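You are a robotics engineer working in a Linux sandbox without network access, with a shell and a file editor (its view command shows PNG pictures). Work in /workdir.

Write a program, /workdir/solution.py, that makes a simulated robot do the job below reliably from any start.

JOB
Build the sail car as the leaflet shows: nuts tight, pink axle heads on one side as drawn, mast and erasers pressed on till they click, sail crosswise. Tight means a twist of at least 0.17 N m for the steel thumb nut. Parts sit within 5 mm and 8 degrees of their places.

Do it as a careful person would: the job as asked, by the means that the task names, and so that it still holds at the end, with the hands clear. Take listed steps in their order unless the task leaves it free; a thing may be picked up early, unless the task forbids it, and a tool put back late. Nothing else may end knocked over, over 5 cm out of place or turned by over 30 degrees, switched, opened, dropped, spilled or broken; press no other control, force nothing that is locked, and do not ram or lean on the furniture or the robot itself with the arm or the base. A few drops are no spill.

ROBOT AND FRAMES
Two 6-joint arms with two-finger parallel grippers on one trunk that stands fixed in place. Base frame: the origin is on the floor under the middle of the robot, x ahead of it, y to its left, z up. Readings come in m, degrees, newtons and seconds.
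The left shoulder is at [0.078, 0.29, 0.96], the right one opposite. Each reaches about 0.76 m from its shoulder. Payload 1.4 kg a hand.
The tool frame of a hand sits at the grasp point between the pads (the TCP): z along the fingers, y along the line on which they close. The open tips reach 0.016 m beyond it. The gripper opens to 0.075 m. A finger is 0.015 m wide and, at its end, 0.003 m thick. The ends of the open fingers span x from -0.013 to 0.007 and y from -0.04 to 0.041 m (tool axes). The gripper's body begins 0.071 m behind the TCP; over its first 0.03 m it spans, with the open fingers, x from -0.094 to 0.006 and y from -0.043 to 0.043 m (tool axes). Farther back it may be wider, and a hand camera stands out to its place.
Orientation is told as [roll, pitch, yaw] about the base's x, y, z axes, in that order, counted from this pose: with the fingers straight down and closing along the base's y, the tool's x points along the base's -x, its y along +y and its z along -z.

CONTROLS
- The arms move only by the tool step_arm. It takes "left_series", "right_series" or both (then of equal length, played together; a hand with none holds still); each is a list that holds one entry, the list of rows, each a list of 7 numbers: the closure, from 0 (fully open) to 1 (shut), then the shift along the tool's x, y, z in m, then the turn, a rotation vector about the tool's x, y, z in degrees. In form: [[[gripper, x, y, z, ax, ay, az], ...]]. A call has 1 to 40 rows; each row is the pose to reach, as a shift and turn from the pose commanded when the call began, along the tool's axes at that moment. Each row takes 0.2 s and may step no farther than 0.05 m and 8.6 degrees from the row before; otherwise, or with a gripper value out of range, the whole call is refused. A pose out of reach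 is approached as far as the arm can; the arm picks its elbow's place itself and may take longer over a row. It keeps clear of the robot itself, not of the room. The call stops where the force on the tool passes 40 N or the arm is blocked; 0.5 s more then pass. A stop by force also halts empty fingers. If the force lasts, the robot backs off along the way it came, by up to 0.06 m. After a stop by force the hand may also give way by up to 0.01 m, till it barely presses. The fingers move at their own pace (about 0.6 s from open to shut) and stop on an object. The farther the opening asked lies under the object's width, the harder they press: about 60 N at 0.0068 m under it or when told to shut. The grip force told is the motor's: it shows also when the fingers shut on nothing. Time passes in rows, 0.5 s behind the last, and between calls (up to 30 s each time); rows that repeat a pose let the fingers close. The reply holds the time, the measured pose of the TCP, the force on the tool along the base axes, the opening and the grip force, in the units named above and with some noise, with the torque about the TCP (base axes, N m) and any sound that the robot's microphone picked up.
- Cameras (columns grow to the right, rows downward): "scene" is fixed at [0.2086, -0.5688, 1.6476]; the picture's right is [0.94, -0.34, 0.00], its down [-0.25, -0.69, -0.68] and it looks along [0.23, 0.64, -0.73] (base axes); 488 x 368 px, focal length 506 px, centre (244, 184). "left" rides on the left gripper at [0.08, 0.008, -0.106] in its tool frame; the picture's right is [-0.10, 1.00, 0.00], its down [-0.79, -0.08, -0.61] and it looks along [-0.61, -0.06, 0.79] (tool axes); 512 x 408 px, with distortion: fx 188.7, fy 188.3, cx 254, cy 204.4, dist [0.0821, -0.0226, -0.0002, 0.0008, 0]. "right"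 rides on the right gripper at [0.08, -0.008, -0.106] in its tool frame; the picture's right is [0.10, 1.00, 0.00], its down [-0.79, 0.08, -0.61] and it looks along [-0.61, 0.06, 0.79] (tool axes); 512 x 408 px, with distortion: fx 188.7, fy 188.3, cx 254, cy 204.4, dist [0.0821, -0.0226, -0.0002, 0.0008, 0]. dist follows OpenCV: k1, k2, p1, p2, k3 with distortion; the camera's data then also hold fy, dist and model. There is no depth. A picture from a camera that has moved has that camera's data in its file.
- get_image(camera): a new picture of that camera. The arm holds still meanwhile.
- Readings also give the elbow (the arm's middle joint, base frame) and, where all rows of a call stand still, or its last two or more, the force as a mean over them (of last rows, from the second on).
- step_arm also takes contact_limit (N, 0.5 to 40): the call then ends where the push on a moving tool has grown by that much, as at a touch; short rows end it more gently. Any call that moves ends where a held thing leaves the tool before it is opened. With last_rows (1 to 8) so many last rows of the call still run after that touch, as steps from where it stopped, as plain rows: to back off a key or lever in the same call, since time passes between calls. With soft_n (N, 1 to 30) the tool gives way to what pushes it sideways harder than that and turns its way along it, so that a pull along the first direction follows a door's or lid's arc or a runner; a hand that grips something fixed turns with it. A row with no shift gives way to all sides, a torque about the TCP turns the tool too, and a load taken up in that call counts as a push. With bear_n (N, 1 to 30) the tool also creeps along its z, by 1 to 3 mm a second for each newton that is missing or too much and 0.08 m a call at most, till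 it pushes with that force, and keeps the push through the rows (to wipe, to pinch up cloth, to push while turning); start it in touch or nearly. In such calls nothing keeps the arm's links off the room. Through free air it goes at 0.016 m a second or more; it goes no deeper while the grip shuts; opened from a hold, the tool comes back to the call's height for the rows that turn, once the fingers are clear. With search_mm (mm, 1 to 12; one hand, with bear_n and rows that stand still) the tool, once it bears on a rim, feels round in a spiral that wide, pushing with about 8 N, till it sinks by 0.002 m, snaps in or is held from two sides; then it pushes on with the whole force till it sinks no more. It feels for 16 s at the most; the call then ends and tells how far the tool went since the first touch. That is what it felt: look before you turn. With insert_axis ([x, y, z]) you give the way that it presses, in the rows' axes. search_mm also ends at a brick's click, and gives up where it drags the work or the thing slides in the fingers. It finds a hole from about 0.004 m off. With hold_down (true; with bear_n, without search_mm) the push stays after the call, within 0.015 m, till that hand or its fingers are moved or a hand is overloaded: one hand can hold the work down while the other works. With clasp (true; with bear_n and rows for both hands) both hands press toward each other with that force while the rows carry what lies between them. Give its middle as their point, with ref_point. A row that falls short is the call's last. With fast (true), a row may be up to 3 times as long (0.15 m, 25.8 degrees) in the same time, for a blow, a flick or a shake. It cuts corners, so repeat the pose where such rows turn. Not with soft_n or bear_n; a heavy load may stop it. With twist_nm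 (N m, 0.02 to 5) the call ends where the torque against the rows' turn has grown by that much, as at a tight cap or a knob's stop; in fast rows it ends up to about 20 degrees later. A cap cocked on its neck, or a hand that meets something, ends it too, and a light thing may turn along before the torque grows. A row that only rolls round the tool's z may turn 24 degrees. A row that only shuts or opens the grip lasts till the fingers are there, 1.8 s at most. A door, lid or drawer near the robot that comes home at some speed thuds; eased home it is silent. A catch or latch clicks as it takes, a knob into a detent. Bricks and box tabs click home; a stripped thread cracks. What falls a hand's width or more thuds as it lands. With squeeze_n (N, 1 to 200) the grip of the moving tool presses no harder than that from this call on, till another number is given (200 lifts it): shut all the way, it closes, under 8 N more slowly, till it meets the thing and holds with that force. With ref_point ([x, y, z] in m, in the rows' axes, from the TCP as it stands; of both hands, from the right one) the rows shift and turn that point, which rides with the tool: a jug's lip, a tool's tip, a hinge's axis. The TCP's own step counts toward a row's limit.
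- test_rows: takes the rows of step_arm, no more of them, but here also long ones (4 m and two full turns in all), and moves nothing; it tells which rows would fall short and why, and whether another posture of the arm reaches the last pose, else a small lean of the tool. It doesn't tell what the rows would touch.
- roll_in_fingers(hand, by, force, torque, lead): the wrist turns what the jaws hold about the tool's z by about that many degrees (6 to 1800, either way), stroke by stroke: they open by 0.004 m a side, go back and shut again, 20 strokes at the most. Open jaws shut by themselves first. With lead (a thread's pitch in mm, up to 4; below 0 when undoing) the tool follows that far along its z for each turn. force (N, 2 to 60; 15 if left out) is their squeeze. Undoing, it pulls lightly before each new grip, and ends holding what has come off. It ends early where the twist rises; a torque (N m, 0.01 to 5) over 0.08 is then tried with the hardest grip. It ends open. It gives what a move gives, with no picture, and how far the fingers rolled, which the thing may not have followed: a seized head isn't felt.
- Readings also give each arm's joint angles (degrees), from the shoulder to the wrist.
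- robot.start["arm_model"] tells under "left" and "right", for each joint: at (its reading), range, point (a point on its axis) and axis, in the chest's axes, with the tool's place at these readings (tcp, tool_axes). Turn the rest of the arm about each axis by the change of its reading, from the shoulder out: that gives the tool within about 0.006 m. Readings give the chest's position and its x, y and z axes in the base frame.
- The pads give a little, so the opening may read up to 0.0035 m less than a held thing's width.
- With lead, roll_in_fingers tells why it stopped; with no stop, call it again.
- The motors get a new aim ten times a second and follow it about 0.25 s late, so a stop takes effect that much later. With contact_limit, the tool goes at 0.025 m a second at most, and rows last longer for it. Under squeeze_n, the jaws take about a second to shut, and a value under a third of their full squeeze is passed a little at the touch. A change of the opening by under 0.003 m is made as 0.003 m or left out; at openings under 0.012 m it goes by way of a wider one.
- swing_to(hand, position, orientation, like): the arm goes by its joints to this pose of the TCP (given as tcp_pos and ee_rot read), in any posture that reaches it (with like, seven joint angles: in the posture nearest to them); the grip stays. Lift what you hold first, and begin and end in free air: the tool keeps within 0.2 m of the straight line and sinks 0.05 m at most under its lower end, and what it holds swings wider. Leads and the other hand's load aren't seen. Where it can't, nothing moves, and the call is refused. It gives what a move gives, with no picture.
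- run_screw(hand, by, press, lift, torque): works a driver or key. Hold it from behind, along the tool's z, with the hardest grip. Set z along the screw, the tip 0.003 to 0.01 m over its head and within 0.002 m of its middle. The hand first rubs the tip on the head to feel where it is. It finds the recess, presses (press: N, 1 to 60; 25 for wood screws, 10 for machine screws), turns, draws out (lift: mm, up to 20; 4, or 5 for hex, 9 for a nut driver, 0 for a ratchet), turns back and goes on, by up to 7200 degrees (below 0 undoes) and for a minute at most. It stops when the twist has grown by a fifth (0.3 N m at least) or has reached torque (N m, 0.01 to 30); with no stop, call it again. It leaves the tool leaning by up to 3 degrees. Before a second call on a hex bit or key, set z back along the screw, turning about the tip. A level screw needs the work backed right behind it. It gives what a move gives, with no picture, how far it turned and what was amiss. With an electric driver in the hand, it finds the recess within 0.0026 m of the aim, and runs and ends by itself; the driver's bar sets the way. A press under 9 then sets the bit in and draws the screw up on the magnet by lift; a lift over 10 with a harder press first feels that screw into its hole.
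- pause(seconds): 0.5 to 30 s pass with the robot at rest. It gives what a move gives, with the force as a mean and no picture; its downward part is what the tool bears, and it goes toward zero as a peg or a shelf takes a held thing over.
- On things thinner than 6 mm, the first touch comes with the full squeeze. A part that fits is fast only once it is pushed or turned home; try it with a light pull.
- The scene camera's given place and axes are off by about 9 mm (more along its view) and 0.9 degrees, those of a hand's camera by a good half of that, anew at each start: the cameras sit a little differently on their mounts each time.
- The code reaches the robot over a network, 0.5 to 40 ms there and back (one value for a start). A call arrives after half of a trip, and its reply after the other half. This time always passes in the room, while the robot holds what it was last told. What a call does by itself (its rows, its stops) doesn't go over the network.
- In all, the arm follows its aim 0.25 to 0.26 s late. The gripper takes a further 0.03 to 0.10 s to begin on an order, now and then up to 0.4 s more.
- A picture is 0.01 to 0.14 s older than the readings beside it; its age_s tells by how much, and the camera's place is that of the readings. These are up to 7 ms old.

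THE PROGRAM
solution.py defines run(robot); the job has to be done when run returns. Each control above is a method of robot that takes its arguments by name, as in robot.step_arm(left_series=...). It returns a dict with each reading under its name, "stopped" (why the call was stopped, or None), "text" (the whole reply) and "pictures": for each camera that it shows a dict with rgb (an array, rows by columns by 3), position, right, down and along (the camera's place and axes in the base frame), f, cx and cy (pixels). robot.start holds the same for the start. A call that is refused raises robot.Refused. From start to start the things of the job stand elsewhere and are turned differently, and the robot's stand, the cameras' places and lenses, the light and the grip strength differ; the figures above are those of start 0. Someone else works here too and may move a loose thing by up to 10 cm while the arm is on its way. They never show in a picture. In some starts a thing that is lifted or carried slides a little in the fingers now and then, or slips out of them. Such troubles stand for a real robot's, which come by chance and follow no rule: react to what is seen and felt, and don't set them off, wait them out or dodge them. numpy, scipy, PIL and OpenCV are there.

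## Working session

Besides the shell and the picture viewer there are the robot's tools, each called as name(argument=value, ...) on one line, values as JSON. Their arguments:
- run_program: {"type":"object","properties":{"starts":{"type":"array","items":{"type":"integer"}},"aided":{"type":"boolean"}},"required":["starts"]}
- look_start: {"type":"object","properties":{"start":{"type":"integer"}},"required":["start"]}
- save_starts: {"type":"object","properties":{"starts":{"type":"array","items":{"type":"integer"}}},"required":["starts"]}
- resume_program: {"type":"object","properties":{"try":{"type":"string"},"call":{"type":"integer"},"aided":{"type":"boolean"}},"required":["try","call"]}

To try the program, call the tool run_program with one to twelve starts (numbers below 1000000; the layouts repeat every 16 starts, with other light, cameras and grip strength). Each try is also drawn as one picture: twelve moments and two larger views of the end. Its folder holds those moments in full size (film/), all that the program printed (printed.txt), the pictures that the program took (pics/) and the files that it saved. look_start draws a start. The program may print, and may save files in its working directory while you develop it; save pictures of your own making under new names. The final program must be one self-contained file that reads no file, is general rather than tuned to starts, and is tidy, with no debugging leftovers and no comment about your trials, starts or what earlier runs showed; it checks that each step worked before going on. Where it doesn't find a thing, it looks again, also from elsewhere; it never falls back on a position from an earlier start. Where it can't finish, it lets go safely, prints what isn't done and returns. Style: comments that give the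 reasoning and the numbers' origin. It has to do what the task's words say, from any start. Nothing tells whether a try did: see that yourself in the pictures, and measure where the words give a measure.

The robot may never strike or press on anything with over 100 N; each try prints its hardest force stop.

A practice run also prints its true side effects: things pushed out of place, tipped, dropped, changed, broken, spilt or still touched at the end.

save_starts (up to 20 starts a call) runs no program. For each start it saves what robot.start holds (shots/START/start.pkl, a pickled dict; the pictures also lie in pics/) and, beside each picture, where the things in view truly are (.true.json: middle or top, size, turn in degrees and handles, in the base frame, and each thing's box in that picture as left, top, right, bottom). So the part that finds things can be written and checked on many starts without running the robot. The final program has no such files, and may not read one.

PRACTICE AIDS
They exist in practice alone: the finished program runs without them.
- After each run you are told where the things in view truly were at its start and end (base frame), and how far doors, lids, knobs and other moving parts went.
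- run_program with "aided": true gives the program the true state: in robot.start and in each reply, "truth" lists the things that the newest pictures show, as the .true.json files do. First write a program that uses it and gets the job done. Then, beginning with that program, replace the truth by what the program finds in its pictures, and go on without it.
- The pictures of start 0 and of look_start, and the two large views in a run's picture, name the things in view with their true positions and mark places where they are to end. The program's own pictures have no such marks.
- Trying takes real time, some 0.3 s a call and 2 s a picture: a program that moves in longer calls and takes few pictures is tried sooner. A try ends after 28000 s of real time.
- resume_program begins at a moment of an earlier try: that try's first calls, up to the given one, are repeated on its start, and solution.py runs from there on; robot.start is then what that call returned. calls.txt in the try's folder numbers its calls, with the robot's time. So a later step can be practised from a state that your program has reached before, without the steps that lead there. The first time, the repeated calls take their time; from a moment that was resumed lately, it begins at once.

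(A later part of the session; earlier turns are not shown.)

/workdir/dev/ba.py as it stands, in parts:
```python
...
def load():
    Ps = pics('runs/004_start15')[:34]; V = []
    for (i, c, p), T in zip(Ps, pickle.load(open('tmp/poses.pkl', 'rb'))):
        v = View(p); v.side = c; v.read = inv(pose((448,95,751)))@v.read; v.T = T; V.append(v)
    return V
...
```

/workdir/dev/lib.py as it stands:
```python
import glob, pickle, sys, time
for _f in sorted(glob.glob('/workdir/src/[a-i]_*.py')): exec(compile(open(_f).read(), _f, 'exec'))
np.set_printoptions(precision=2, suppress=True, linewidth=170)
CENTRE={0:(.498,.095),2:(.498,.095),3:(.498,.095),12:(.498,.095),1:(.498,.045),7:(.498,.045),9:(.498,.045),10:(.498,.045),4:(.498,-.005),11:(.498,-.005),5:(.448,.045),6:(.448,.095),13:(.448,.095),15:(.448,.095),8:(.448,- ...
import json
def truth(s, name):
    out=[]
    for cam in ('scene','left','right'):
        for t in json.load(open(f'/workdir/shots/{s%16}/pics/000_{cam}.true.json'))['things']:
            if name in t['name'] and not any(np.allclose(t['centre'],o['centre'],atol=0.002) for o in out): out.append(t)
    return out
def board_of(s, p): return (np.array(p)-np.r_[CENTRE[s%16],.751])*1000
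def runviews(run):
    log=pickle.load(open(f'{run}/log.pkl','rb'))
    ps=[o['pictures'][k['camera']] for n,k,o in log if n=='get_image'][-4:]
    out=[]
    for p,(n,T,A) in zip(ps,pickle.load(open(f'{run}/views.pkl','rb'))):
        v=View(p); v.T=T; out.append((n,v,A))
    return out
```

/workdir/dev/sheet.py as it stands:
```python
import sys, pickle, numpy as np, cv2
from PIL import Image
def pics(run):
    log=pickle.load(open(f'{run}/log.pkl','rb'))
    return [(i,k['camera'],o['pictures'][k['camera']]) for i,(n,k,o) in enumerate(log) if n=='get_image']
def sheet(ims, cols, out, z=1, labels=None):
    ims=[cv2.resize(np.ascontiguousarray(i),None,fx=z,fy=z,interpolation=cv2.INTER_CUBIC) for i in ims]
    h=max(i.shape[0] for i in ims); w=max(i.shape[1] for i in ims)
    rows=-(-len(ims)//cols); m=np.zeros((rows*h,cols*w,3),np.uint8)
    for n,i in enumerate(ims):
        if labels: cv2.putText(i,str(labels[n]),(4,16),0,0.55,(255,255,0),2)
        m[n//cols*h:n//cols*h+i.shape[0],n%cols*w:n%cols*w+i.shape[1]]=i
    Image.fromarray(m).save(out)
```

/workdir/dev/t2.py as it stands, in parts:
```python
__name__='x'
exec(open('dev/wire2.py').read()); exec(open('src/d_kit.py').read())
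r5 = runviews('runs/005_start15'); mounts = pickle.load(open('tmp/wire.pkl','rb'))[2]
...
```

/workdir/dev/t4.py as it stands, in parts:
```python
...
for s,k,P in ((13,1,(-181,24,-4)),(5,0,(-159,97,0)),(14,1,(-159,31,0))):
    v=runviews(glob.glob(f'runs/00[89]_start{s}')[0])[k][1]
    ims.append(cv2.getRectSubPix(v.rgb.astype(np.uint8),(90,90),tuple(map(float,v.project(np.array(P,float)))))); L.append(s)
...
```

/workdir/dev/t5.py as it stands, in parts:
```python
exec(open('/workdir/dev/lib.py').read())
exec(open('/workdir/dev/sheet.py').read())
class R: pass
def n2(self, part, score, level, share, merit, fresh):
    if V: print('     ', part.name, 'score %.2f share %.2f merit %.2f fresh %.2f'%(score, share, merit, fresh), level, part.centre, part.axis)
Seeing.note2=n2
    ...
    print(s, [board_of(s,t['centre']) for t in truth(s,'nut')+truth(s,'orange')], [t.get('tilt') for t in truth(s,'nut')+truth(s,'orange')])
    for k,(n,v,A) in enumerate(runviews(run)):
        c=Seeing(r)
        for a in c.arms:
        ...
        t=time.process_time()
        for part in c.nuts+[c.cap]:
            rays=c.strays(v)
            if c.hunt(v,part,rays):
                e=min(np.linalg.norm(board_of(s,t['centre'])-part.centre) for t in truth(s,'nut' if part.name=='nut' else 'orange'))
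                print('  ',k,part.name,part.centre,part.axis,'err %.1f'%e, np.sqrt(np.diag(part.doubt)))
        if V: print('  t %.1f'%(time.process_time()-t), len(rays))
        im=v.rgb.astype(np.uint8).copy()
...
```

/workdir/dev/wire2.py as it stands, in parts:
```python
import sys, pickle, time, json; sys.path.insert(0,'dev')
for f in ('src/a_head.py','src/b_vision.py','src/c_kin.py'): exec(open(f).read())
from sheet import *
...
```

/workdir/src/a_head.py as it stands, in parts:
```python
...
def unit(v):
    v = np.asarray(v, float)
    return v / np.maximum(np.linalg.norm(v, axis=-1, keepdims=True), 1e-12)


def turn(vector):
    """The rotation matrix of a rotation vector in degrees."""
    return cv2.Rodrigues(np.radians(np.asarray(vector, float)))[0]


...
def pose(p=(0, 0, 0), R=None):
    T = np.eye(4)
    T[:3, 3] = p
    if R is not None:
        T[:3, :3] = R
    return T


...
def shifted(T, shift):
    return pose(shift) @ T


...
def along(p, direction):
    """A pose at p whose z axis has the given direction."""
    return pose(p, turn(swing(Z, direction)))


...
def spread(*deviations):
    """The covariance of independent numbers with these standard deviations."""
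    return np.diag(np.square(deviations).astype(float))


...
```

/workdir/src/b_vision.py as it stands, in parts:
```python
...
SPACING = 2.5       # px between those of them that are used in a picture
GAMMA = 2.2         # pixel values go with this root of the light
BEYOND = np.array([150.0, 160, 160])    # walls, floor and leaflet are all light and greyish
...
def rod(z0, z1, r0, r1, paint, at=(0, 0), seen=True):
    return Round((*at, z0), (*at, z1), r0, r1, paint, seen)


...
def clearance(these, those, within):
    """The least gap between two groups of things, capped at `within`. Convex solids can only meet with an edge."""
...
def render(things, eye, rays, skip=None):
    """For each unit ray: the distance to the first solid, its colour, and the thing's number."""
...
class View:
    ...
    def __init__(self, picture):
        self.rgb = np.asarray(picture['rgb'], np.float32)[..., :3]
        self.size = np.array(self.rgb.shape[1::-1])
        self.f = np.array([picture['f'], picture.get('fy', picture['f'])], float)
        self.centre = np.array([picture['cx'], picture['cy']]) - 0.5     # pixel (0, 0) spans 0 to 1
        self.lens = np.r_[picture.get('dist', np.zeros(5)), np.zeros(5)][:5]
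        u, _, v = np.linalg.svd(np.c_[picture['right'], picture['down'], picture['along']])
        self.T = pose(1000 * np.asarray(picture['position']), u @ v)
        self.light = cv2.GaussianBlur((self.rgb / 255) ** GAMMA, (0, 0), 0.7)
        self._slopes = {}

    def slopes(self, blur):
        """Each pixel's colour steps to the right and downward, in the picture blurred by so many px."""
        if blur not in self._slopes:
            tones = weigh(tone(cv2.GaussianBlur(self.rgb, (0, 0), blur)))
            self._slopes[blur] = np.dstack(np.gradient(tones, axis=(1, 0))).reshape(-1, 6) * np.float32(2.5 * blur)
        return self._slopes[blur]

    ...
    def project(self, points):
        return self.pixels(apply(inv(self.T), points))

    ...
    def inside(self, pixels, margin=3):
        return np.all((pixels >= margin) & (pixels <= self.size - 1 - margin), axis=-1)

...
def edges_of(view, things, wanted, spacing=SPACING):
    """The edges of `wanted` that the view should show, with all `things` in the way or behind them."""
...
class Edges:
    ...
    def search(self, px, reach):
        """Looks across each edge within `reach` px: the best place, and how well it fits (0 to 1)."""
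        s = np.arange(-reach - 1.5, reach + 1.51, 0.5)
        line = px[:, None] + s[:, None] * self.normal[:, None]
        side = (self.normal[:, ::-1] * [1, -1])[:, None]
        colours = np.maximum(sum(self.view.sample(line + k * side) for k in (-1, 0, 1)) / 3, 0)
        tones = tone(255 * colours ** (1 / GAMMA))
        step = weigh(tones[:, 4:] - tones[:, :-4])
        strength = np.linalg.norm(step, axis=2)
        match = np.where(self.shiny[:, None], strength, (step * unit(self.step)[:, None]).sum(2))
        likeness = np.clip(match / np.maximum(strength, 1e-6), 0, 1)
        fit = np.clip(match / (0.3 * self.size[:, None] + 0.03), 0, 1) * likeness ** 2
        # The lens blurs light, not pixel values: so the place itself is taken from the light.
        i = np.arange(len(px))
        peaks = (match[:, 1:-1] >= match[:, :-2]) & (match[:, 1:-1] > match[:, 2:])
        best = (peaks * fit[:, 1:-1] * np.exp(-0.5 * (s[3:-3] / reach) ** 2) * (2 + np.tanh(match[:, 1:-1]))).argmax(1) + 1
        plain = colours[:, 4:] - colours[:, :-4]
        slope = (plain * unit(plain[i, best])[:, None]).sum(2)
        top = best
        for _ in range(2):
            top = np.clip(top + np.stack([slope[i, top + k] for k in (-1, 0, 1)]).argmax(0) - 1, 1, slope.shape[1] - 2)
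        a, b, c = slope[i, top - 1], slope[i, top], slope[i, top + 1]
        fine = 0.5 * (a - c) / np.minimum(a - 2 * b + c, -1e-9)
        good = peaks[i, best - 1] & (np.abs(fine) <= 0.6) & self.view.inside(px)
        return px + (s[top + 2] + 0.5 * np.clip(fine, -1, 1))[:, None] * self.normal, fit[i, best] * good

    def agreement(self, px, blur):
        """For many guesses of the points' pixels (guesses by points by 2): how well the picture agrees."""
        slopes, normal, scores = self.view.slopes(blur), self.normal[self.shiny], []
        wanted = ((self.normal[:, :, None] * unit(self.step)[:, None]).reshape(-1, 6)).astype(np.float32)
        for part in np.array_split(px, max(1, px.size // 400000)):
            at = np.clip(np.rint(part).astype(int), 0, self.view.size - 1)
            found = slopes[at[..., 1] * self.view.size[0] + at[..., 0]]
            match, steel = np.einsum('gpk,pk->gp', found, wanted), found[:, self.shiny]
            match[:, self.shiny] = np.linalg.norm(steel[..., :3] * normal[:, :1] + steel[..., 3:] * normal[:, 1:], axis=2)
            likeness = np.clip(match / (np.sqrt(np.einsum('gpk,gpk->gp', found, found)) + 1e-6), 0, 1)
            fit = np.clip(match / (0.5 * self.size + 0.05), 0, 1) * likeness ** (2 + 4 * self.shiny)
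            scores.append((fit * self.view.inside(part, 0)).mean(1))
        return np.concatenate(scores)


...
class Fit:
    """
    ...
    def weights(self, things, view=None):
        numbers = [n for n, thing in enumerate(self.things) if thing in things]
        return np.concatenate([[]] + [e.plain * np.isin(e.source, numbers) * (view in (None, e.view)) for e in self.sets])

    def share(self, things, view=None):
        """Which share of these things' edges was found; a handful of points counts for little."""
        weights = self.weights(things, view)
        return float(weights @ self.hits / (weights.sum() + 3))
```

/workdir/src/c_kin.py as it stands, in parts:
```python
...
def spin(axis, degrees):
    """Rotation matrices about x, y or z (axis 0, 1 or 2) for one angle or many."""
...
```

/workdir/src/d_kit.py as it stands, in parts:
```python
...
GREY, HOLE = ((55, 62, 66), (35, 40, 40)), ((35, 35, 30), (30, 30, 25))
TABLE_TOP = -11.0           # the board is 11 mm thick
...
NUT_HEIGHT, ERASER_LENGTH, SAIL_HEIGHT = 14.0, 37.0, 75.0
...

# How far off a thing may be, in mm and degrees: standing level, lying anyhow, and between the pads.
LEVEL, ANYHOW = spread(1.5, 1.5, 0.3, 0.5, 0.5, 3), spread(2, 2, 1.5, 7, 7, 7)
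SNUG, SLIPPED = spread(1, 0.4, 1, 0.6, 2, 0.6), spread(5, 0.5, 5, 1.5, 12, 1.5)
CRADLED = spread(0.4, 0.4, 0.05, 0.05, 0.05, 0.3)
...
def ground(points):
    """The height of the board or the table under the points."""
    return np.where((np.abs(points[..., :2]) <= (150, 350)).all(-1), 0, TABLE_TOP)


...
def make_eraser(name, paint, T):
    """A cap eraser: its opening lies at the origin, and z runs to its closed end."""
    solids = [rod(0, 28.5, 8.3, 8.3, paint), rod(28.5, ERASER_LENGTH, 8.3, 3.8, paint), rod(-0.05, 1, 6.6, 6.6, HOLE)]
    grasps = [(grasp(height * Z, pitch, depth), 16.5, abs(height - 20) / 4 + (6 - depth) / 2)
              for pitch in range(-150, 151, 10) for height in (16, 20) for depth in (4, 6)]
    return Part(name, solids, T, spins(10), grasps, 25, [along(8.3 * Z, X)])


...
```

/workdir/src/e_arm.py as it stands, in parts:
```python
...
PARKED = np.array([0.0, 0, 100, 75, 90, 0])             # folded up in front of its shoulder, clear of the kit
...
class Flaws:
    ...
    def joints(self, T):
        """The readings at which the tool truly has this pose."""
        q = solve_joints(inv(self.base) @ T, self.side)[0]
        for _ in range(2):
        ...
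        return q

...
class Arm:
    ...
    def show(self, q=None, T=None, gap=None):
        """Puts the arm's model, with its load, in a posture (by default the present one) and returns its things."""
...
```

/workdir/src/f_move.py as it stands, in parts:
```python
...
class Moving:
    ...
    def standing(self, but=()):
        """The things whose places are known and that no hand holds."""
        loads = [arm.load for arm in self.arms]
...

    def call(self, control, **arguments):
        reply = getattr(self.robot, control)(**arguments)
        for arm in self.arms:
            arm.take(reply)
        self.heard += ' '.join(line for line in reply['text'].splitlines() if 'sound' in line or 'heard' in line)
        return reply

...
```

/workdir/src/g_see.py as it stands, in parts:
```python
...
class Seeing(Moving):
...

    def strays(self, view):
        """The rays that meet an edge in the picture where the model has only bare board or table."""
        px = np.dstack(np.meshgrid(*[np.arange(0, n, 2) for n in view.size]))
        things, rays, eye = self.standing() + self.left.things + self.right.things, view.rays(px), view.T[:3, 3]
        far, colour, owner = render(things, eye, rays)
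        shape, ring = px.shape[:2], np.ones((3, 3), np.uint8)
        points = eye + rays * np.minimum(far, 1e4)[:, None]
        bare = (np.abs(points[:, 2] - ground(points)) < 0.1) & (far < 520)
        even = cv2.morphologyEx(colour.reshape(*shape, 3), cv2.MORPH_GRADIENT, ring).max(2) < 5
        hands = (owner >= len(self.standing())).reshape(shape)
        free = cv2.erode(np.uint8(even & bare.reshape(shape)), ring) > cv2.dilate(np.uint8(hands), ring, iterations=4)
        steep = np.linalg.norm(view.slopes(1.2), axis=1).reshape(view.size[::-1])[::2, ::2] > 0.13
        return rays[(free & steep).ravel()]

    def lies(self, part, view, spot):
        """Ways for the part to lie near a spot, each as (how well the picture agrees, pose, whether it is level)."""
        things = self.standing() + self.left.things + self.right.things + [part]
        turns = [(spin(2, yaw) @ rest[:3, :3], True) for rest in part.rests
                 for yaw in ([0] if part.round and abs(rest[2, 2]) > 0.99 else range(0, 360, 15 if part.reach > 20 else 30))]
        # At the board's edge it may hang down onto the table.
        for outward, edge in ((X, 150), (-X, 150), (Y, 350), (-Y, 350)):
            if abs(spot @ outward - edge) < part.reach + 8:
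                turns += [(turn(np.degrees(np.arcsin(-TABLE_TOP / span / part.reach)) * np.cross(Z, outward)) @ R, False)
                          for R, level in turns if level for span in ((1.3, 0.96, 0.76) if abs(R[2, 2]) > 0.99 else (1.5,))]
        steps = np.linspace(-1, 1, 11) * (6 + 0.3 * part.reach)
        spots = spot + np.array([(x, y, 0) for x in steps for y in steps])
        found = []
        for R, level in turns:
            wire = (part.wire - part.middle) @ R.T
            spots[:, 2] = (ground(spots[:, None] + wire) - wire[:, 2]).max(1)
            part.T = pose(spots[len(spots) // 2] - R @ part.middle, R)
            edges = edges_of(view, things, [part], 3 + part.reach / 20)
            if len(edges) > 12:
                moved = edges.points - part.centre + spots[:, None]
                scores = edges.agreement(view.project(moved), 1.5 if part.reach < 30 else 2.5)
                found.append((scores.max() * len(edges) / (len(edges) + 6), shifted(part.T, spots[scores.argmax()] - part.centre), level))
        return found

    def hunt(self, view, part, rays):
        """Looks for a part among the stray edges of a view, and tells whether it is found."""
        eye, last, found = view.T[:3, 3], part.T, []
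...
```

View /workdir/tmp/a.png

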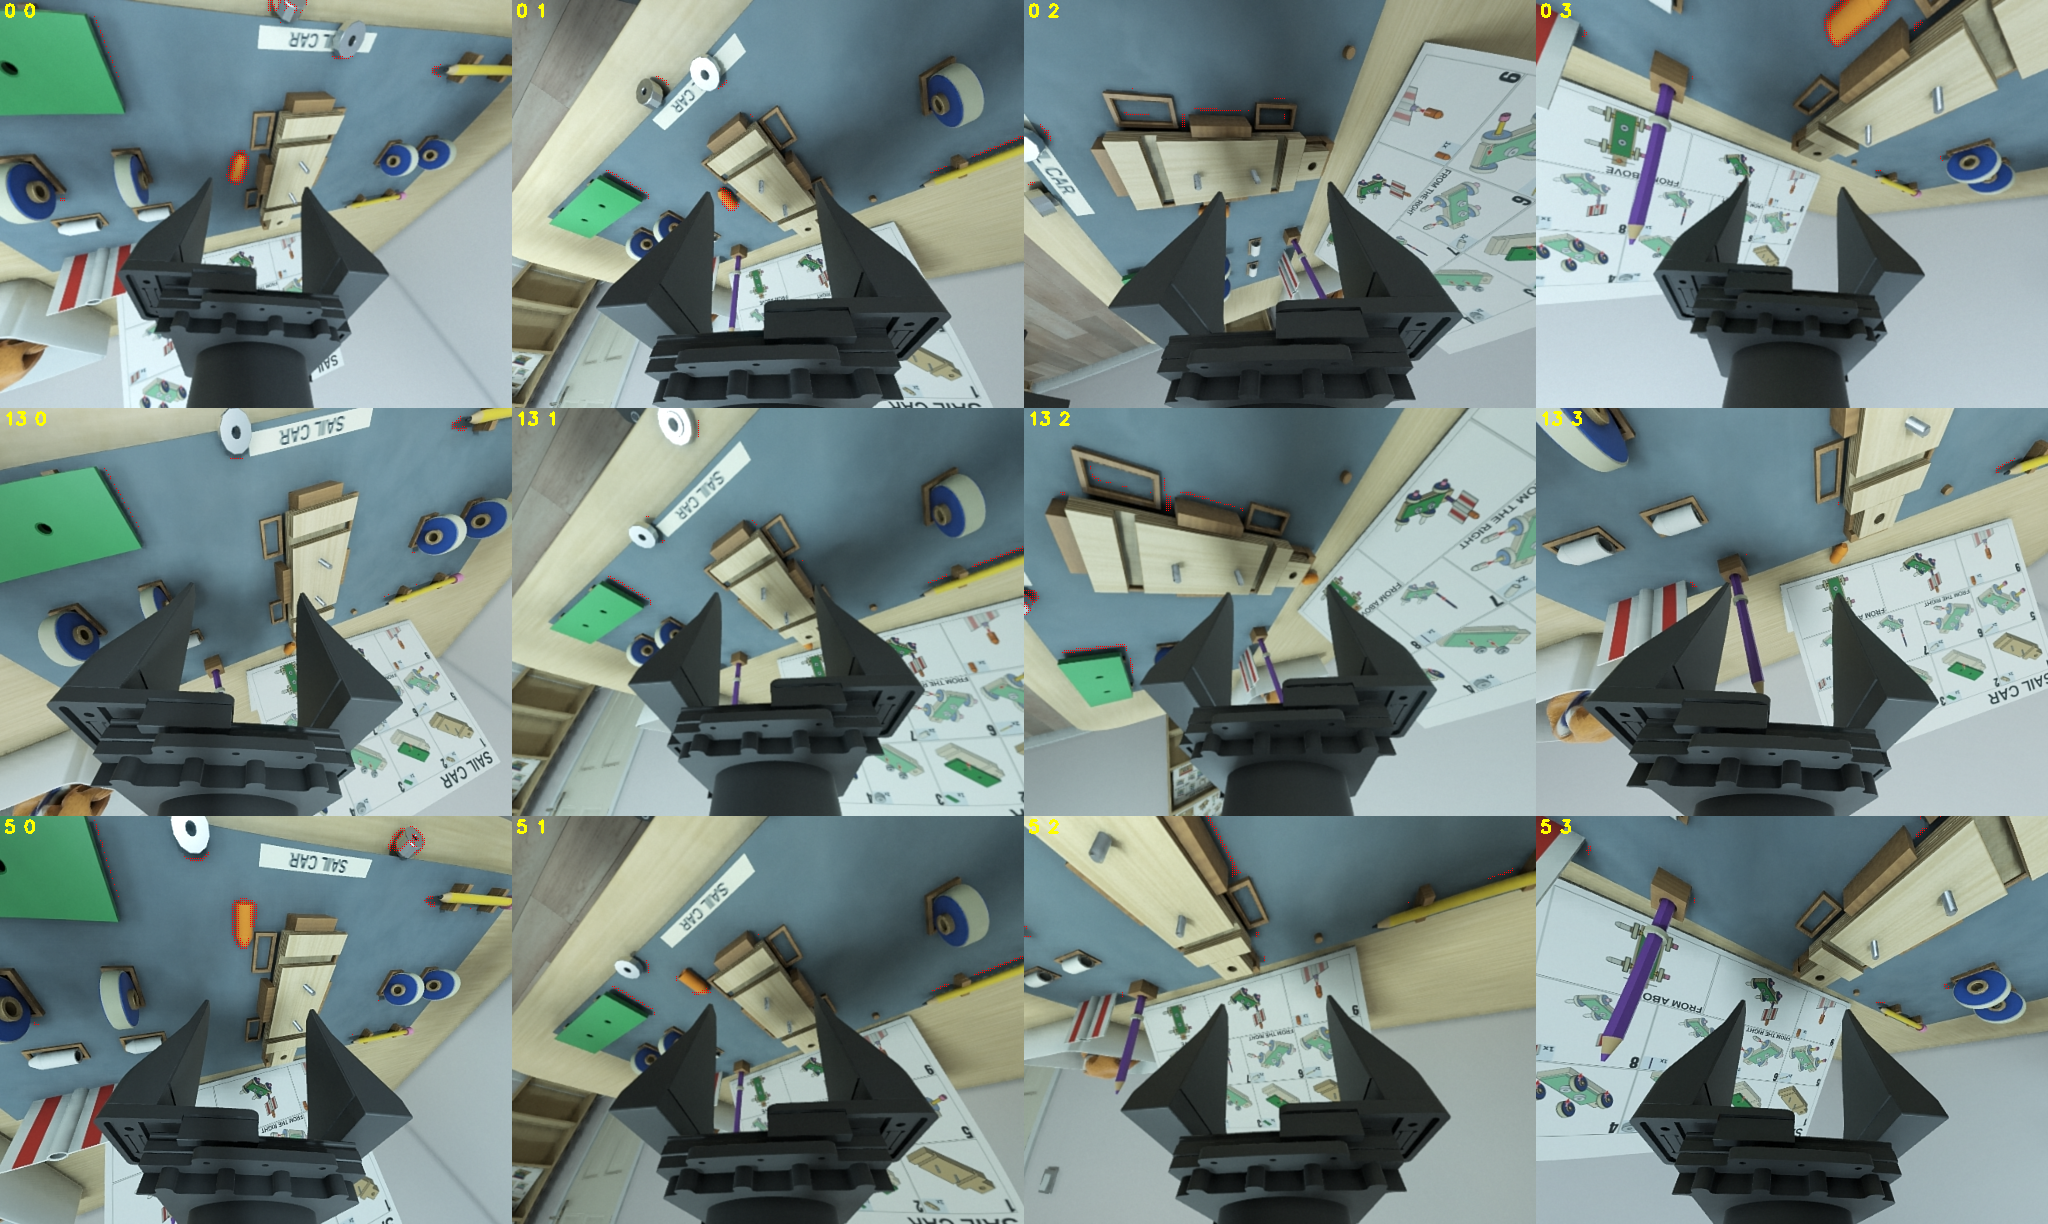

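```bash
cd /workdir && python - <<'EOF'
p='src/g_see.py'; s=open(p).read()
s=s[:s.index('    def strays')]+'''    def strays(self, view):
        """The view without the edges that the model accounts for, and the rays to those left on the bare ground."""
        things, eye = self.everything(), view.T[:3, 3]
        known = np.zeros(view.size[::-1], np.uint8)
        known[tuple(np.rint(view.project(edges_of(view, things, things, 1.5).points)).astype(int).T[::-1])] = 1
        unknown = 1 - cv2.dilate(known, cv2.getStructuringElement(cv2.MORPH_ELLIPSE, (5, 5))).reshape(-1, 1)
        rest = copy.copy(view)
        rest.known_slopes = {blur: view.slopes(blur) * unknown for blur in (1.2, 2.5)}
        steep = np.linalg.norm(rest.slopes(1.2), axis=1).reshape(known.shape)[::2, ::2] > 0.15
        rays = view.rays(2 * np.argwhere(steep)[:, ::-1])
        far = np.minimum(render(things, eye, rays)[0], 1e4)
        points = eye + far[:, None] * rays
        return rest, rays[(np.abs(points[:, 2] - ground(points)) < 0.5) & (far < 450)]

    def lies(self, part, view, spot):
        """Ways for the part to lie near a spot, each as (how well the picture agrees, pose, whether it is level)."""
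        ways = [(spin(2, yaw) @ rest[:3, :3], None, 0) for rest in part.rests
                for yaw in ([0] if part.round and abs(rest[2, 2]) > 0.99 else range(0, 360, 15 if part.reach > 20 else 30))]
        # It may also hang from the board's edge down onto the table.
        for outward, edge in ((X, 150), (-X, 150), (Y, 350), (-Y, 350)):
            if abs(spot @ outward - edge) < 2 * part.reach:
                ways += [(turn(np.degrees(np.arcsin(-TABLE_TOP / span / part.reach)) * np.cross(Z, outward)) @ R, outward, edge)
                         for R, _, tilted in ways if not tilted and max(abs(R[2, 2]), abs(R[:, 2] @ outward)) > 0.8
                         for span in ((1.3, 0.96, 0.76) if abs(R[2, 2]) > 0.8 else (1.5,))]
        steps, found = np.linspace(-1, 1, 21) * (10 + 0.5 * part.reach), []
        for R, outward, edge in ways:
            spots = spot + np.array([(x, y, 0) for x in steps for y in steps])
            wire = (part.wire - part.middle) @ R.T
            spots[:, 2] = (TABLE_TOP if edge else ground(spots)) - wire[:, 2].min()
            sunk = (ground(spots[:, None] + wire) - wire[:, 2]).max(1) - spots[:, 2]
            spots = spots[(sunk < 3) & (spots @ outward < edge + 0.75 * part.reach if edge else True)]
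            if len(spots):
                part.T = pose(spots[np.linalg.norm(spots - spot, axis=1).argmin()] - R @ part.middle, R)
                edges = edges_of(view, [self.board, self.table, part], [part], 2.5 + part.reach / 20)
                if len(edges) > 12:
                    scores = edges.agreement(view.project(edges.points - part.centre + spots[:, None]),
                                             1.2 if part.reach < 30 else 2.5)
                    found.append((scores.max(), shifted(part.T, spots[scores.argmax()] - part.centre), not edge))
        return found

    def hunt(self, view, part):
        """Looks for a part among the stray edges of a view, and tells whether it is found."""
        (rest, rays), eye, found = self.strays(view), view.T[:3, 3], []
        points = (eye + rays * ((part.rests[0][2, 3] - eye[2]) / rays[:, 2:]))[::1 + len(rays) // 1500]
        near = np.linalg.norm(points[:, None] - points, axis=2) < part.reach
        best = 0.62, part.T, None       # the best of many tries has to be better than a single one
        for _ in range(8):
            if len(points) and near.sum(1).max() > 8:
                group = near[near.sum(1).argmax()].copy()
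                found += sorted(self.lies(part, rest, points[group].mean(0)), key=lambda way: -way[0])[:3]
                near[:, group] = False
        for score, T, level in sorted(found, key=lambda way: -way[0])[:7]:
            part.T, things = T, self.everything() + [part]
            if score > 0.2 and clearance([part], self.standing(), 1) > -5:
                doubt = LEVEL + spread(1, 1, 0, 0, 0, 6) if level else TILTED
                fit = Fit([view], things, [part], {part: (pose(part.centre), doubt)}, {})
                edges = edges_of(rest, things, [part])
                fresh = edges.agreement(view.project(edges.points)[None], 1.2)[0] if len(edges) else 0
                merit = 0.7 * fit.share([part]) + 0.5 * fresh - 0.03 * (not level)
                self.note2(part, score, level, fit.share([part]), merit, fresh)
                if merit > best[0]:
                    best = merit, part.T, 2 * fit.doubt(part) + 0.1 * doubt
        part.T, part.known = best[1], best[2] is not None
        if part.known:
            part.doubt = best[2]
        return part.known

    def note2(self, *arguments):
        pass
'''
open(p,'w').write(s)
p='src/b_vision.py'; s=open(p).read()
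s=s.replace("self._slopes","self.known_slopes")
open(p,'w').write(s)
p='src/d_kit.py'; s=open(p).read()
s=s.replace('''# How far off a thing may be, in mm and degrees: standing level, lying anyhow, and between the pads.
LEVEL, ANYHOW = spread(1.5, 1.5, 0.3, 0.5, 0.5, 3), spread(2, 2, 1.5, 7, 7, 7)
''','''# How far off a thing may be, in mm and degrees: lying level or tilted, between the pads, and in the cradle.
LEVEL, TILTED = spread(1.5, 1.5, 0.3, 0.5, 0.5, 3), spread(2, 2, 0.7, 6, 6, 6)
''')
open(p,'w').write(s)
p='src/f_move.py'; s=open(p).read()
s=s.replace('''    def call(self, control''','''    def everything(self):
        return self.standing() + self.left.things + self.right.things

    def call(self, control''')
open(p,'w').write(s)
p='dev/t5.py'; s=open(p).read()
s=s.replace("            rays=c.strays(v)\n            if c.hunt(v,part,rays):","            M[0]=0\n            ok=c.hunt(v,part)\n            if not ok and M[0]>0.5: print('  ',k,part.name,'none %.2f'%M[0])\n            if ok:")
s=s.replace("'err %.1f'%e, np.sqrt(np.diag(part.doubt)))","'err %.1f merit %.2f'%(e,M[0]))").replace("for part in c.nuts+[c.cap]","for part in [c.cap]+c.nuts")
s=s.replace("    if V: print('     '","    M[0]=max(M[0],merit)\n    if V: print('     '").replace("class R: pass","class R: pass\nM=[0]").replace("        if V: print('  t","        rays=c.strays(v)[1]\n        if V: print('  t")
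s=s.replace("for k,(n,v,A) in enumerate(runviews(run)):","for k,(n,v,A) in enumerate(runviews(run)):\n        if V and k>1: break")
open(p,'w').write(s)
EOF
time timeout 500 python -u dev/t5.py
```

```text
0 [array([-141.,   23.,    7.]), array([-159.,  -38.,    1.]), array([-15., -75.,   8.])] [0, 54, 90]
   0 mast eraser [-16.47 -75.45   8.3 ] [-0.98  0.21  0.  ] err 1.6 merit 0.68
   0 nut [-141.11   22.5     7.06] [-0. -0.  1.] err 0.5 merit 0.62
   0 nut [  28.14 -126.57   11.85] [ 0.5   0.87 -0.  ] err 207.3 merit 0.71
   1 mast eraser [-15.61 -74.8    8.31] [-0.98  0.21  0.  ] err 0.7 merit 0.78
   1 nut [-140.96   23.23    7.06] [ 0. -0.  1.] err 0.2 merit 0.87
   1 nut [-158.46  -38.17    0.24] [-0.81  0.05  0.58] err 0.9 merit 0.84
   2 nut [-135.61   28.22    7.06] [-0. -0.  1.] err 7.5 merit 0.81
   2 nut [-158.96  -38.26    0.36] [-0.83  0.04  0.56] err 0.7 merit 0.80
   3 mast eraser [-15.83 -75.44   8.27] [-0.98  0.2  -0.  ] err 1.0 merit 0.95
13 [array([-147.,  -73.,    7.]), array([-181.,   24.,   -4.]), array([163., -27.,   3.])] [0, 180, 70]
   0 nut [-146.88  -73.      7.05] [ 0. -0.  1.] err 0.1 merit 0.82
   1 nut [-146.9   -72.75    7.03] [0. 0. 1.] err 0.3 merit 0.95
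   1 nut [-180.63   24.36   -3.92] [-0. -0. -1.] err 0.5 merit 0.82
   2 nut none 0.52
   2 nut none 0.52
   3 mast eraser [163.12 -27.15   3.35] [-0.92  0.15  0.35] err 0.4 merit 0.80
12 [array([-121.,   28.,    7.]), array([-141.,  -73.,    7.]), array([  84., -148.,    8.])] [0, 0, 90]
   0 mast eraser [  84.28 -147.97    8.26] [0. 1. 0.] err 0.4 merit 0.83
   0 nut [-141.11  -73.04    7.05] [0. 0. 1.] err 0.1 merit 0.87
   0 nut [-121.17   28.16    7.03] [-0. -0.  1.] err 0.2 merit 0.75
   1 mast eraser [  83.71 -146.95    8.31] [-0.18  0.98  0.  ] err 1.1 merit 0.70
   1 nut [-121.04   28.07    7.05] [0. 0. 1.] err 0.1 merit 0.95
   1 nut [-140.9   -72.87    7.03] [0. 0. 1.] err 0.2 merit 0.92
   2 mast eraser [  83.16 -146.71    8.3 ] [-0.01  1.    0.  ] err 1.6 merit 0.74
   2 nut [-141.1   -72.77    7.07] [0. 0. 1.] err 0.3 merit 0.91
   3 mast eraser [  83.56 -147.91    8.31] [ 0.01  1.   -0.  ] err 0.5 merit 0.76
14 [array([-159.,   31.,    0.]), array([-123.,  -60.,    7.]), array([-115.,   -4.,    8.])] [48, 0, 90]
   0 mast eraser none 0.57
   0 nut [-123.01  -60.21    7.07] [-0. -0.  1.] err 0.2 merit 0.79
   0 nut [-159.22   31.09    0.3 ] [-0.78 -0.01  0.63] err 0.4 merit 0.71
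   1 mast eraser none 0.60
   1 nut [-122.97  -59.85    7.04] [0. 0. 1.] err 0.2 merit 0.93
   1 nut [-159.22   30.96    0.3 ] [-0.76  0.01  0.65] err 0.4 merit 0.76
   2 mast eraser none 0.55
   2 nut [-123.19  -59.96    7.01] [0. 0. 1.] err 0.2 merit 1.03
2 [array([-138.,  -32.,    7.]), array([-160.,  -79.,   -1.]), array([ 53., -79.,   8.])] [0, 32, 90]
   0 mast eraser none 0.58
   0 nut none 0.60
   0 nut none 0.60
   1 mast eraser [ 52.78 -80.12   8.28] [ 0.49  0.87 -0.  ] err 1.2 merit 0.83
   1 nut [-159.56  -78.3    -1.21] [-0.59 -0.05  0.81] err 0.9 merit 0.88
   1 nut [-137.96  -31.76    7.07] [0. 0. 1.] err 0.3 merit 0.87
   2 mast eraser [ 52.4  -81.68   8.29] [0.31 0.95 0.  ] err 2.8 merit 0.67
   2 nut none 0.61
   2 nut none 0.61
   3 mast eraser [ 52.35 -79.49   8.28] [ 0.42  0.91 -0.  ] err 0.9 merit 0.63
5 [array([-159.,   97.,    0.]), array([-145., -116.,    7.]), array([-87., -73.,   8.])] [49, 0, 90]
   0 mast eraser [-87.22 -72.72   8.28] [1.   0.09 0.  ] err 0.5 merit 0.68
   0 nut [-145.06 -115.93    7.06] [ 0. -0.  1.] err 0.1 merit 1.09
   0 nut [-159.09   97.18    0.2 ] [-0.76  0.01  0.65] err 0.3 merit 0.75
   1 mast eraser [-87.61 -72.53   8.31] [-0.97 -0.24 -0.  ] err 0.8 merit 0.63
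   1 nut [-145.   -115.89    7.02] [0. 0. 1.] err 0.1 merit 0.93
   2 nut none 0.60
   2 nut none 0.60
6 [array([-131.,   33.,    7.]), array([-159.,  -31.,   -2.]), array([ 75., 120.,   8.])] [0, 30, 90]
   0 mast eraser [ 68.62 116.42   8.27] [-0.88 -0.47 -0.  ] err 7.3 merit 0.82
   0 nut [-159.08  -31.34   -1.53] [-0.49  0.04  0.87] err 0.6 merit 0.83
   0 nut [-131.1    32.96    7.05] [ 0. -0.  1.] err 0.1 merit 0.77
   1 mast eraser [ 74.07 119.16   8.31] [0.94 0.33 0.  ] err 1.3 merit 0.86
   1 nut [-130.97   33.09    7.04] [ 0. -0.  1.] err 0.1 merit 0.91
   1 nut [-159.    -30.85   -1.08] [-0.54  0.01  0.84] err 0.9 merit 0.89
   2 mast eraser [ 74.61 119.52   8.31] [ 0.94  0.34 -0.  ] err 0.7 merit 0.84
   2 nut [-130.94   33.23    7.04] [0. 0. 1.] err 0.2 merit 0.99
   2 nut [-159.02  -31.12   -1.62] [-0.52 -0.01  0.85] err 0.4 merit 0.87
   3 mast eraser [ 69.82 117.62   8.3 ] [-0.96 -0.29 -0.  ] err 5.7 merit 0.69
9 [array([-137.,   84.,    7.]), array([-125.,  -35.,    7.]), array([145., -67.,   8.])] [0, 0, 90]
   0 mast eraser [143.65 -67.21   8.33] [-0.85  0.52  0.  ] err 1.4 merit 0.71
   0 nut [-125.22  -35.1     7.05] [-0. -0.  1.] err 0.2 merit 0.75
   0 nut [-134.21   79.6    11.87] [-0.86 -0.51  0.  ] err 7.1 merit 0.67
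   1 nut [-137.14   84.15    7.05] [ 0. -0.  1.] err 0.2 merit 1.11
   1 nut [-125.24  -34.88    7.06] [0. 0. 1.] err 0.3 merit 0.90
   2 mast eraser [144.75 -66.51   8.31] [-0.8  0.6  0. ] err 0.6 merit 0.72
   2 nut [-136.77   84.29    7.16] [-0. -0.  1.] err 0.4 merit 1.03
   2 nut [-125.14  -34.76    7.05] [0. 0. 1.] err 0.3 merit 0.82
   3 mast eraser [144.69 -66.97   8.28] [-0.84  0.55  0.  ] err 0.4 merit 0.68
real	1m54.145s
user	2m14.387s
sys	0m0.263s
```

```bash
cd /workdir && cat > dev/t6.py <<'EOF'
exec(open('/workdir/dev/lib.py').read())
exec(open('/workdir/dev/sheet.py').read())
class R: pass
ims=[];L=[]
def crop(v,things,wanted,c,h=36,z=6):
    c=np.rint(v.project(c)).astype(int)
    im=cv2.resize(cv2.getRectSubPix(v.rgb.astype(np.uint8),(2*h+1,2*h+1),tuple(map(float,c))),None,fx=z,fy=z,interpolation=cv2.INTER_CUBIC)
    for p in v.project(edges_of(v,things,wanted,1.5).points):
        q=np.rint((p-c+h+0.5)*z-0.5).astype(int); cv2.circle(im,tuple(map(int,q)),1,(0,0,255),-1)
    return im
for s,k in ((0,3),(6,2),(14,0),(14,1),(5,0),(12,3),(2,3),(9,3)):
    run=glob.glob(f'runs/00[89]_start{s}')[0]
    r=R(); r.start=pickle.load(open(f'{run}/log.pkl','rb'))[0][2]
    n,v,A=runviews(run)[k]; c=Seeing(r)
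    for a in c.arms:
        a.flaws.chest=pose(-np.r_[CENTRE[s],.751]*1000)@a.chest; a.show(PARKED)
    arm=getattr(c,n); arm.show(arm.flaws.joints(A),A)
    t=truth(s,'orange')[0]; d=spin(2,t['yaw'])[:,0]
    c.cap.T=along(board_of(s,t['centre'])*[1,1,0]+8.3*Z-18.5*d,d); c.cap.known=True
    fit=Fit([v],c.everything(),[c.cap],{c.cap:(pose(c.cap.centre),LEVEL)},{})
    ims.append(crop(v,c.everything(),[c.cap],c.cap.centre)); L.append('%d %.2f'%(s,fit.share([c.cap]))); print(t['size'])
sheet(ims,4,'tmp/a.png',1,L)
EOF
python dev/t6.py | head -1
```

```text
[0.016, 0.016, 0.037]
```

View /workdir/tmp/a.png

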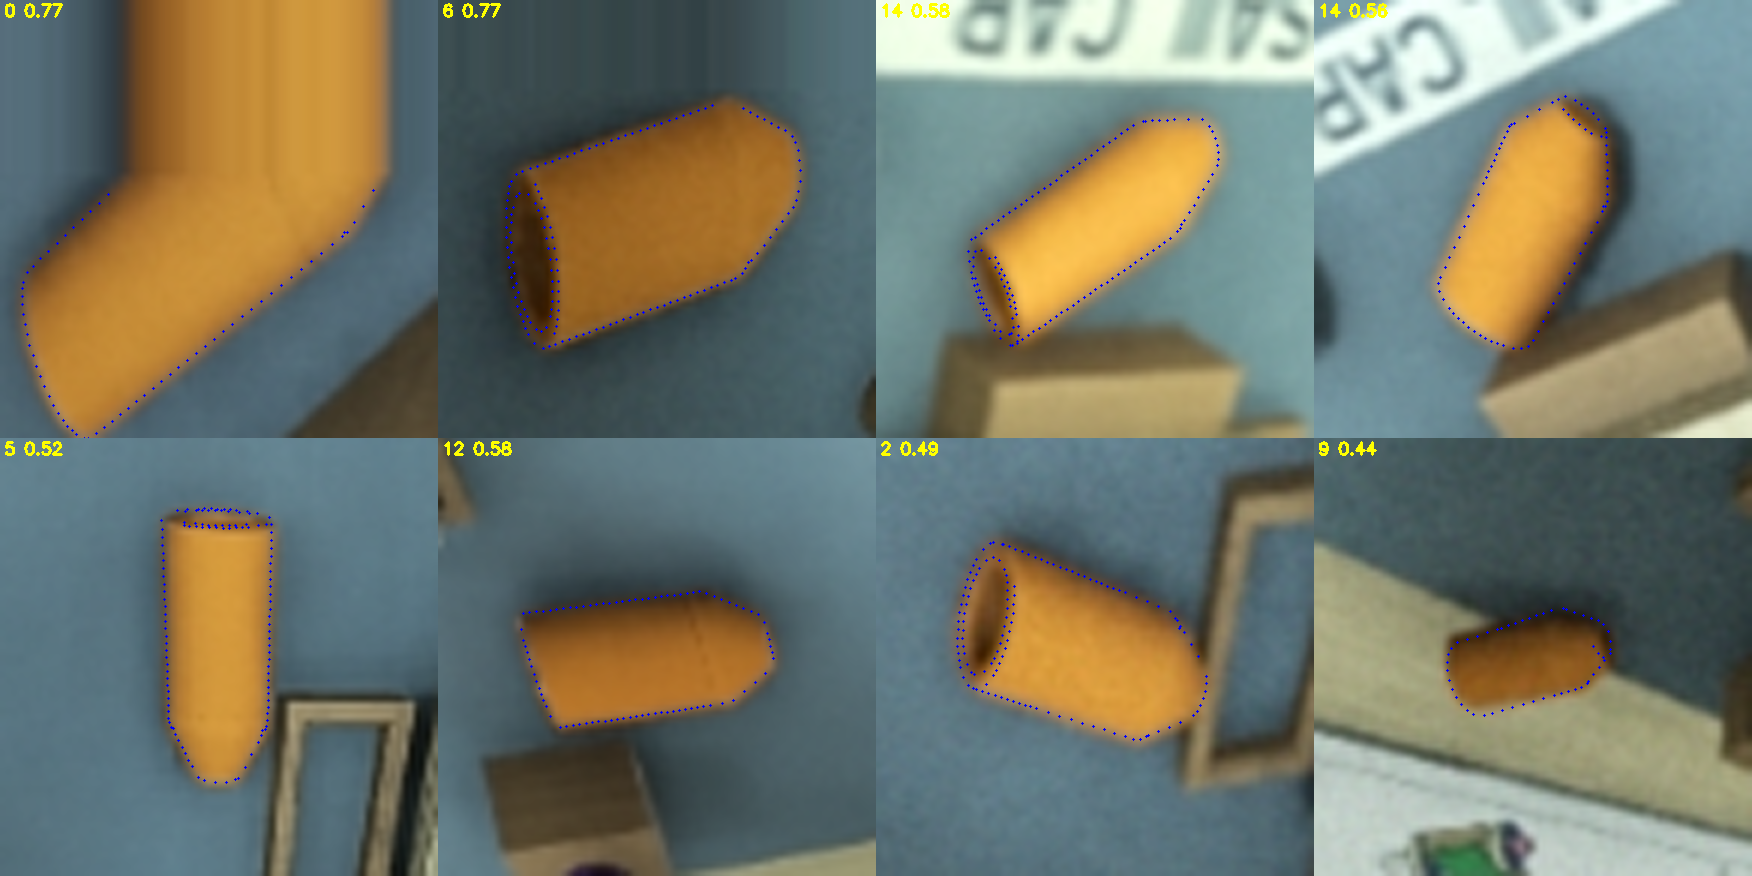

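```bash
cd /workdir && cat >> dev/t6.py <<'EOF'
s,k=5,0
run=glob.glob(f'runs/00[89]_start{s}')[0]
r=R(); r.start=pickle.load(open(f'{run}/log.pkl','rb'))[0][2]
n,v,A=runviews(run)[k]; c=Seeing(r)
t=truth(s,'orange')[0]; d=spin(2,t['yaw'])[:,0]
c.cap.T=along(board_of(s,t['centre'])*[1,1,0]+8.3*Z-18.5*d,d); c.cap.known=True
for a in c.arms: a.flaws.chest=pose(-np.r_[CENTRE[s],.751]*1000)@a.chest; a.show(PARKED)
fit=Fit([v],c.everything(),[c.cap],{c.cap:(pose(c.cap.centre),LEVEL)},{})
e=edges_of(v,c.everything(),[c.cap],6); px=v.project(e.points); f,w=e.search(px,1.5); f3,w3=e.search(px,3)
print(np.c_[px,((f-px)*e.normal).sum(1),w,((f3-px)*e.normal).sum(1),w3,e.plain,e.step])
EOF
python dev/t6.py | tail -n +9
```

```text
[[242.7   84.32  -0.41   0.23  -0.41   0.23   1.     0.2    0.46   0.71]
 [250.43  85.04  -0.59   0.36  -0.59   0.36   0.06   0.2    0.46   0.71]
 [252.15  85.56  -2.     0.    -2.42   0.     0.76  -0.64   0.1    1.06]
 [246.92  87.49   0.     0.    -2.5    0.32   1.     0.98   0.54  -0.17]
 [241.28  87.38   0.     0.    -2.53   0.44   1.     0.96   0.51  -0.2 ]
 [240.19  87.28   0.     0.    -2.08   0.41   1.     0.95   0.5   -0.21]
 [236.48 120.87  -0.06   0.92  -0.06   0.92   0.98  -0.67   0.05   1.02]
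 [236.48 120.87  -0.06   0.92  -0.06   0.92   0.98  -0.67   0.05   1.02]
 [245.25 129.85  -0.03   0.96  -0.03   0.96   1.    -0.76  -0.06   0.9 ]
 [243.35  84.57  -0.15   0.24  -0.15   0.24   1.     0.2    0.46   0.71]
 [246.76  87.06  -2.     0.    -2.09   0.35   0.13   0.98   0.54  -0.17]
 [240.13  86.83  -1.6    0.41  -1.6    0.41   0.12   0.95   0.5   -0.22]
 [239.17  86.69   0.5    0.     0.5    0.     0.14   0.94   0.49  -0.23]
 [238.33  86.53   0.4    0.     0.4    0.     0.09   0.84   0.36  -0.35]
 [237.62  86.36   0.47   0.76   0.47   0.76   0.1    0.84   0.36  -0.35]
 [236.74  85.22  -2.     0.    -2.42   0.     0.02   0.84   0.36  -0.35]
 [252.69  92.17  -0.2    0.94  -0.2    0.94   0.96  -0.73  -0.01   0.95]
 [252.56  98.57  -0.33   0.94  -0.33   0.94   0.96  -0.73  -0.01   0.95]
 [252.43 104.71  -0.53   0.95  -0.53   0.95   0.96  -0.73  -0.01   0.95]
 [252.31 110.61  -0.51   0.9   -0.51   0.9    0.96  -0.73  -0.01   0.95]
 [252.19 116.28  -0.37   0.59  -0.37   0.59   0.16  -0.73  -0.02   0.95]
 [252.15 118.49  -0.39   0.57  -0.39   0.57   0.16  -0.73  -0.02   0.95]
 [234.68  91.69   1.19   0.92   1.19   0.92   0.94   0.65  -0.08  -1.05]
 [234.91  98.13   1.19   0.9    1.19   0.9    0.93   0.65  -0.08  -1.05]
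 [235.13 104.31   1.14   0.9    1.14   0.9    0.93   0.65  -0.08  -1.05]
 [235.34 110.24   0.91   0.     0.91   0.     0.93   0.65  -0.08  -1.05]
 [235.54 115.94   0.68   0.89   0.68   0.89   0.93   0.65  -0.08  -1.05]
 [235.62 118.16   0.59   0.88   0.59   0.88   0.93   0.65  -0.08  -1.05]
 [249.48 125.32  -0.2    0.84  -0.2    0.84   0.98  -0.74  -0.03   0.94]
 [238.41 125.12   0.34   0.     0.34   0.     0.94   0.68  -0.05  -1.01]]
```

```bash
cd /workdir && python - <<'EOF'
p='src/b_vision.py'; s=open(p).read()
old=s[s.index("        # The lens blurs light, not pixel values"):s.index("    def agreement")]
new='''        i = np.arange(len(px))
        peaks = (match[:, 1:-1] >= match[:, :-2]) & (match[:, 1:-1] > match[:, 2:])
        best = (peaks * fit[:, 1:-1] * np.exp(-0.5 * (s[3:-3] / reach) ** 2) * (2 + np.tanh(match[:, 1:-1]))).argmax(1) + 1
        # The lens blurs light, not tones: so the place of a step in brightness is taken from the light.
        # A step in hue is better taken from the tones, where the shading of round things hardly shifts it.
        light = colours[:, 4:] - colours[:, :-4]
        light = (light * unit(light[i, best])[:, None]).sum(2)
        hue = step - step.mean(2, keepdims=True)
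        hued = np.linalg.norm(hue[i, best], axis=1) > HUED * strength[i, best] + 0.1
        slope = np.where(hued[:, None], (hue * unit(hue[i, best])[:, None]).sum(2), light)
        top = best
        for _ in range(3):
            top = np.clip(top + np.stack([slope[i, top + k] for k in (-1, 0, 1)]).argmax(0) - 1, 1, slope.shape[1] - 2)
        a, b, c = slope[i, top - 1], slope[i, top], slope[i, top + 1]
        fine = 0.5 * (a - c) / np.minimum(a - 2 * b + c, -1e-9)
        good = peaks[i, best - 1] & (np.abs(fine) <= 0.6) & self.view.inside(px)
        return px + (s[top + 2] + 0.5 * np.clip(fine, -1, 1))[:, None] * self.normal, fit[i, best] * good

'''
s=s.replace(old,new).replace("GAMMA = 2.2 ","HUED = 0.6\nGAMMA = 2.2 ")
open(p,'w').write(s)
p='src/d_kit.py'; s=open(p).read()
s=s.replace('''    solids = [rod(0, 28.5, 8.3, 8.3, paint), rod(28.5, ERASER_LENGTH, 8.3, 3.8, paint), rod(-0.05, 1, 6.6, 6.6, HOLE)]
''','''    solids = [rod(0, 28.5, 8.3, 8.3, paint), rod(28.5, ERASER_LENGTH, 8.3, 3.8, paint),
              rod(-0.05, 1, 6.6, 6.6, 0.55 * np.array(paint))]
''')
open(p,'w').write(s)
EOF
cat > dev/t7.py <<'EOF'
exec(open('/workdir/dev/lib.py').read())
class R: pass
import collections
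for HUED in (2, 0.8, 0.6, 0.4):
  S=collections.defaultdict(list); E=collections.defaultdict(list)
  for run in sorted(glob.glob('runs/00[89]*')):
    s=int(run.split('start')[1])
    r=R(); r.start=pickle.load(open(f'{run}/log.pkl','rb'))[0][2]
    for k,(n,v,A) in enumerate(runviews(run)):
        c=Seeing(r)
        for a in c.arms:
            a.flaws.chest=pose(-np.r_[CENTRE[s],.751]*1000)@a.chest; a.show(PARKED)
        arm=getattr(c,n); arm.show(arm.flaws.joints(A),A)
        t=truth(s,'orange')[0]; d=spin(2,t['yaw'])[:,0]
        c.cap.T=along(board_of(s,t['centre'])*[1,1,0]+8.3*Z-18.5*d,d); c.cap.known=s!=13
        ps=[p for p in c.parts if p.known]
        P={p:p.centre for p in ps}
        fit=Fit([v],c.everything(),ps+[c.board,c.chassis],{v:(A,spread(.7,.7,.7,.2,.2,.2)),**{p:(pose(p.centre),spread(1,1,.3,.3,.3,1)) for p in ps}},{})
        for p in ps+[c.board,c.chassis]:
            if fit.weights([p]).sum()>25:
                S[p.name].append(fit.share([p]))
                if p in P and fit.weights([p]).sum()>50: E[p.name].append(p.centre-P[p])
  print(HUED, ' '.join('%s %.2f/%.2f'%(k,np.mean(v),np.percentile(v,10)) for k,v in S.items()))
  print('    ', ' '.join('%s %s'%(k,np.std(v,0)[:2]) for k,v in E.items()))
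EOF
timeout 560 python dev/t7.py
```

```text
2 deck 0.68/0.61 wheel 0.79/0.66 axle 0.66/0.53 sail 0.76/0.69 mast eraser 0.64/0.51 board 0.84/0.73 chassis 0.81/0.75 mast 0.78/0.60 hub eraser 0.69/0.55
     deck [0.19 0.19] wheel [0.19 0.22] axle [0.18 0.19] sail [0.12 0.08] mast [0.2  0.25] mast eraser [0.33 0.48]
0.8 deck 0.68/0.61 wheel 0.79/0.66 axle 0.68/0.53 sail 0.76/0.68 mast eraser 0.72/0.56 board 0.84/0.73 chassis 0.81/0.75 mast 0.78/0.60 hub eraser 0.69/0.58
     deck [0.19 0.19] wheel [0.19 0.22] axle [0.21 0.19] sail [0.12 0.08] mast [0.2  0.25] mast eraser [0.35 0.12]
0.6 deck 0.68/0.61 wheel 0.71/0.55 axle 0.81/0.71 sail 0.69/0.57 mast eraser 0.81/0.65 board 0.83/0.73 chassis 0.81/0.75 mast 0.78/0.60 hub eraser 0.69/0.57
     deck [0.19 0.2 ] wheel [0.29 0.16] axle [0.2  0.15] sail [0.3  0.17] mast [0.14 0.23] mast eraser [0.21 0.21]
0.4 deck 0.67/0.62 wheel 0.61/0.39 axle 0.83/0.72 sail 0.61/0.45 mast eraser 0.82/0.70 board 0.78/0.71 chassis 0.81/0.75 mast 0.61/0.48 hub eraser 0.71/0.56
     deck [0.21 0.32] wheel [0.46 0.27] axle [0.33 0.25] sail [0.39 0.51] mast [0.1  0.27] mast eraser [0.2  0.25]
```

```bash
cd /workdir && python - <<'EOF'
p='src/b_vision.py'; s=open(p).read()
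s=s.replace('''        hued = np.linalg.norm(hue[i, best], axis=1) > HUED * strength[i, best] + 0.1
''','''        hued = np.sqrt(3) * self.step.std(1) > np.maximum(0.93 * self.size, 0.3)
''').replace("HUED = 0.6\n","")
open(p,'w').write(s)
EOF
sed -i 's/for HUED in .*/for HUED in (1,):/' dev/t7.py; timeout 560 python dev/t7.py
```

```text
1 deck 0.68/0.61 wheel 0.77/0.63 axle 0.82/0.71 sail 0.77/0.69 mast eraser 0.81/0.61 board 0.82/0.69 chassis 0.81/0.75 mast 0.78/0.59 hub eraser 0.68/0.54
     deck [0.22 0.22] wheel [0.21 0.16] axle [0.18 0.17] sail [0.12 0.08] mast [0.18 0.23] mast eraser [0.16 0.18]
```

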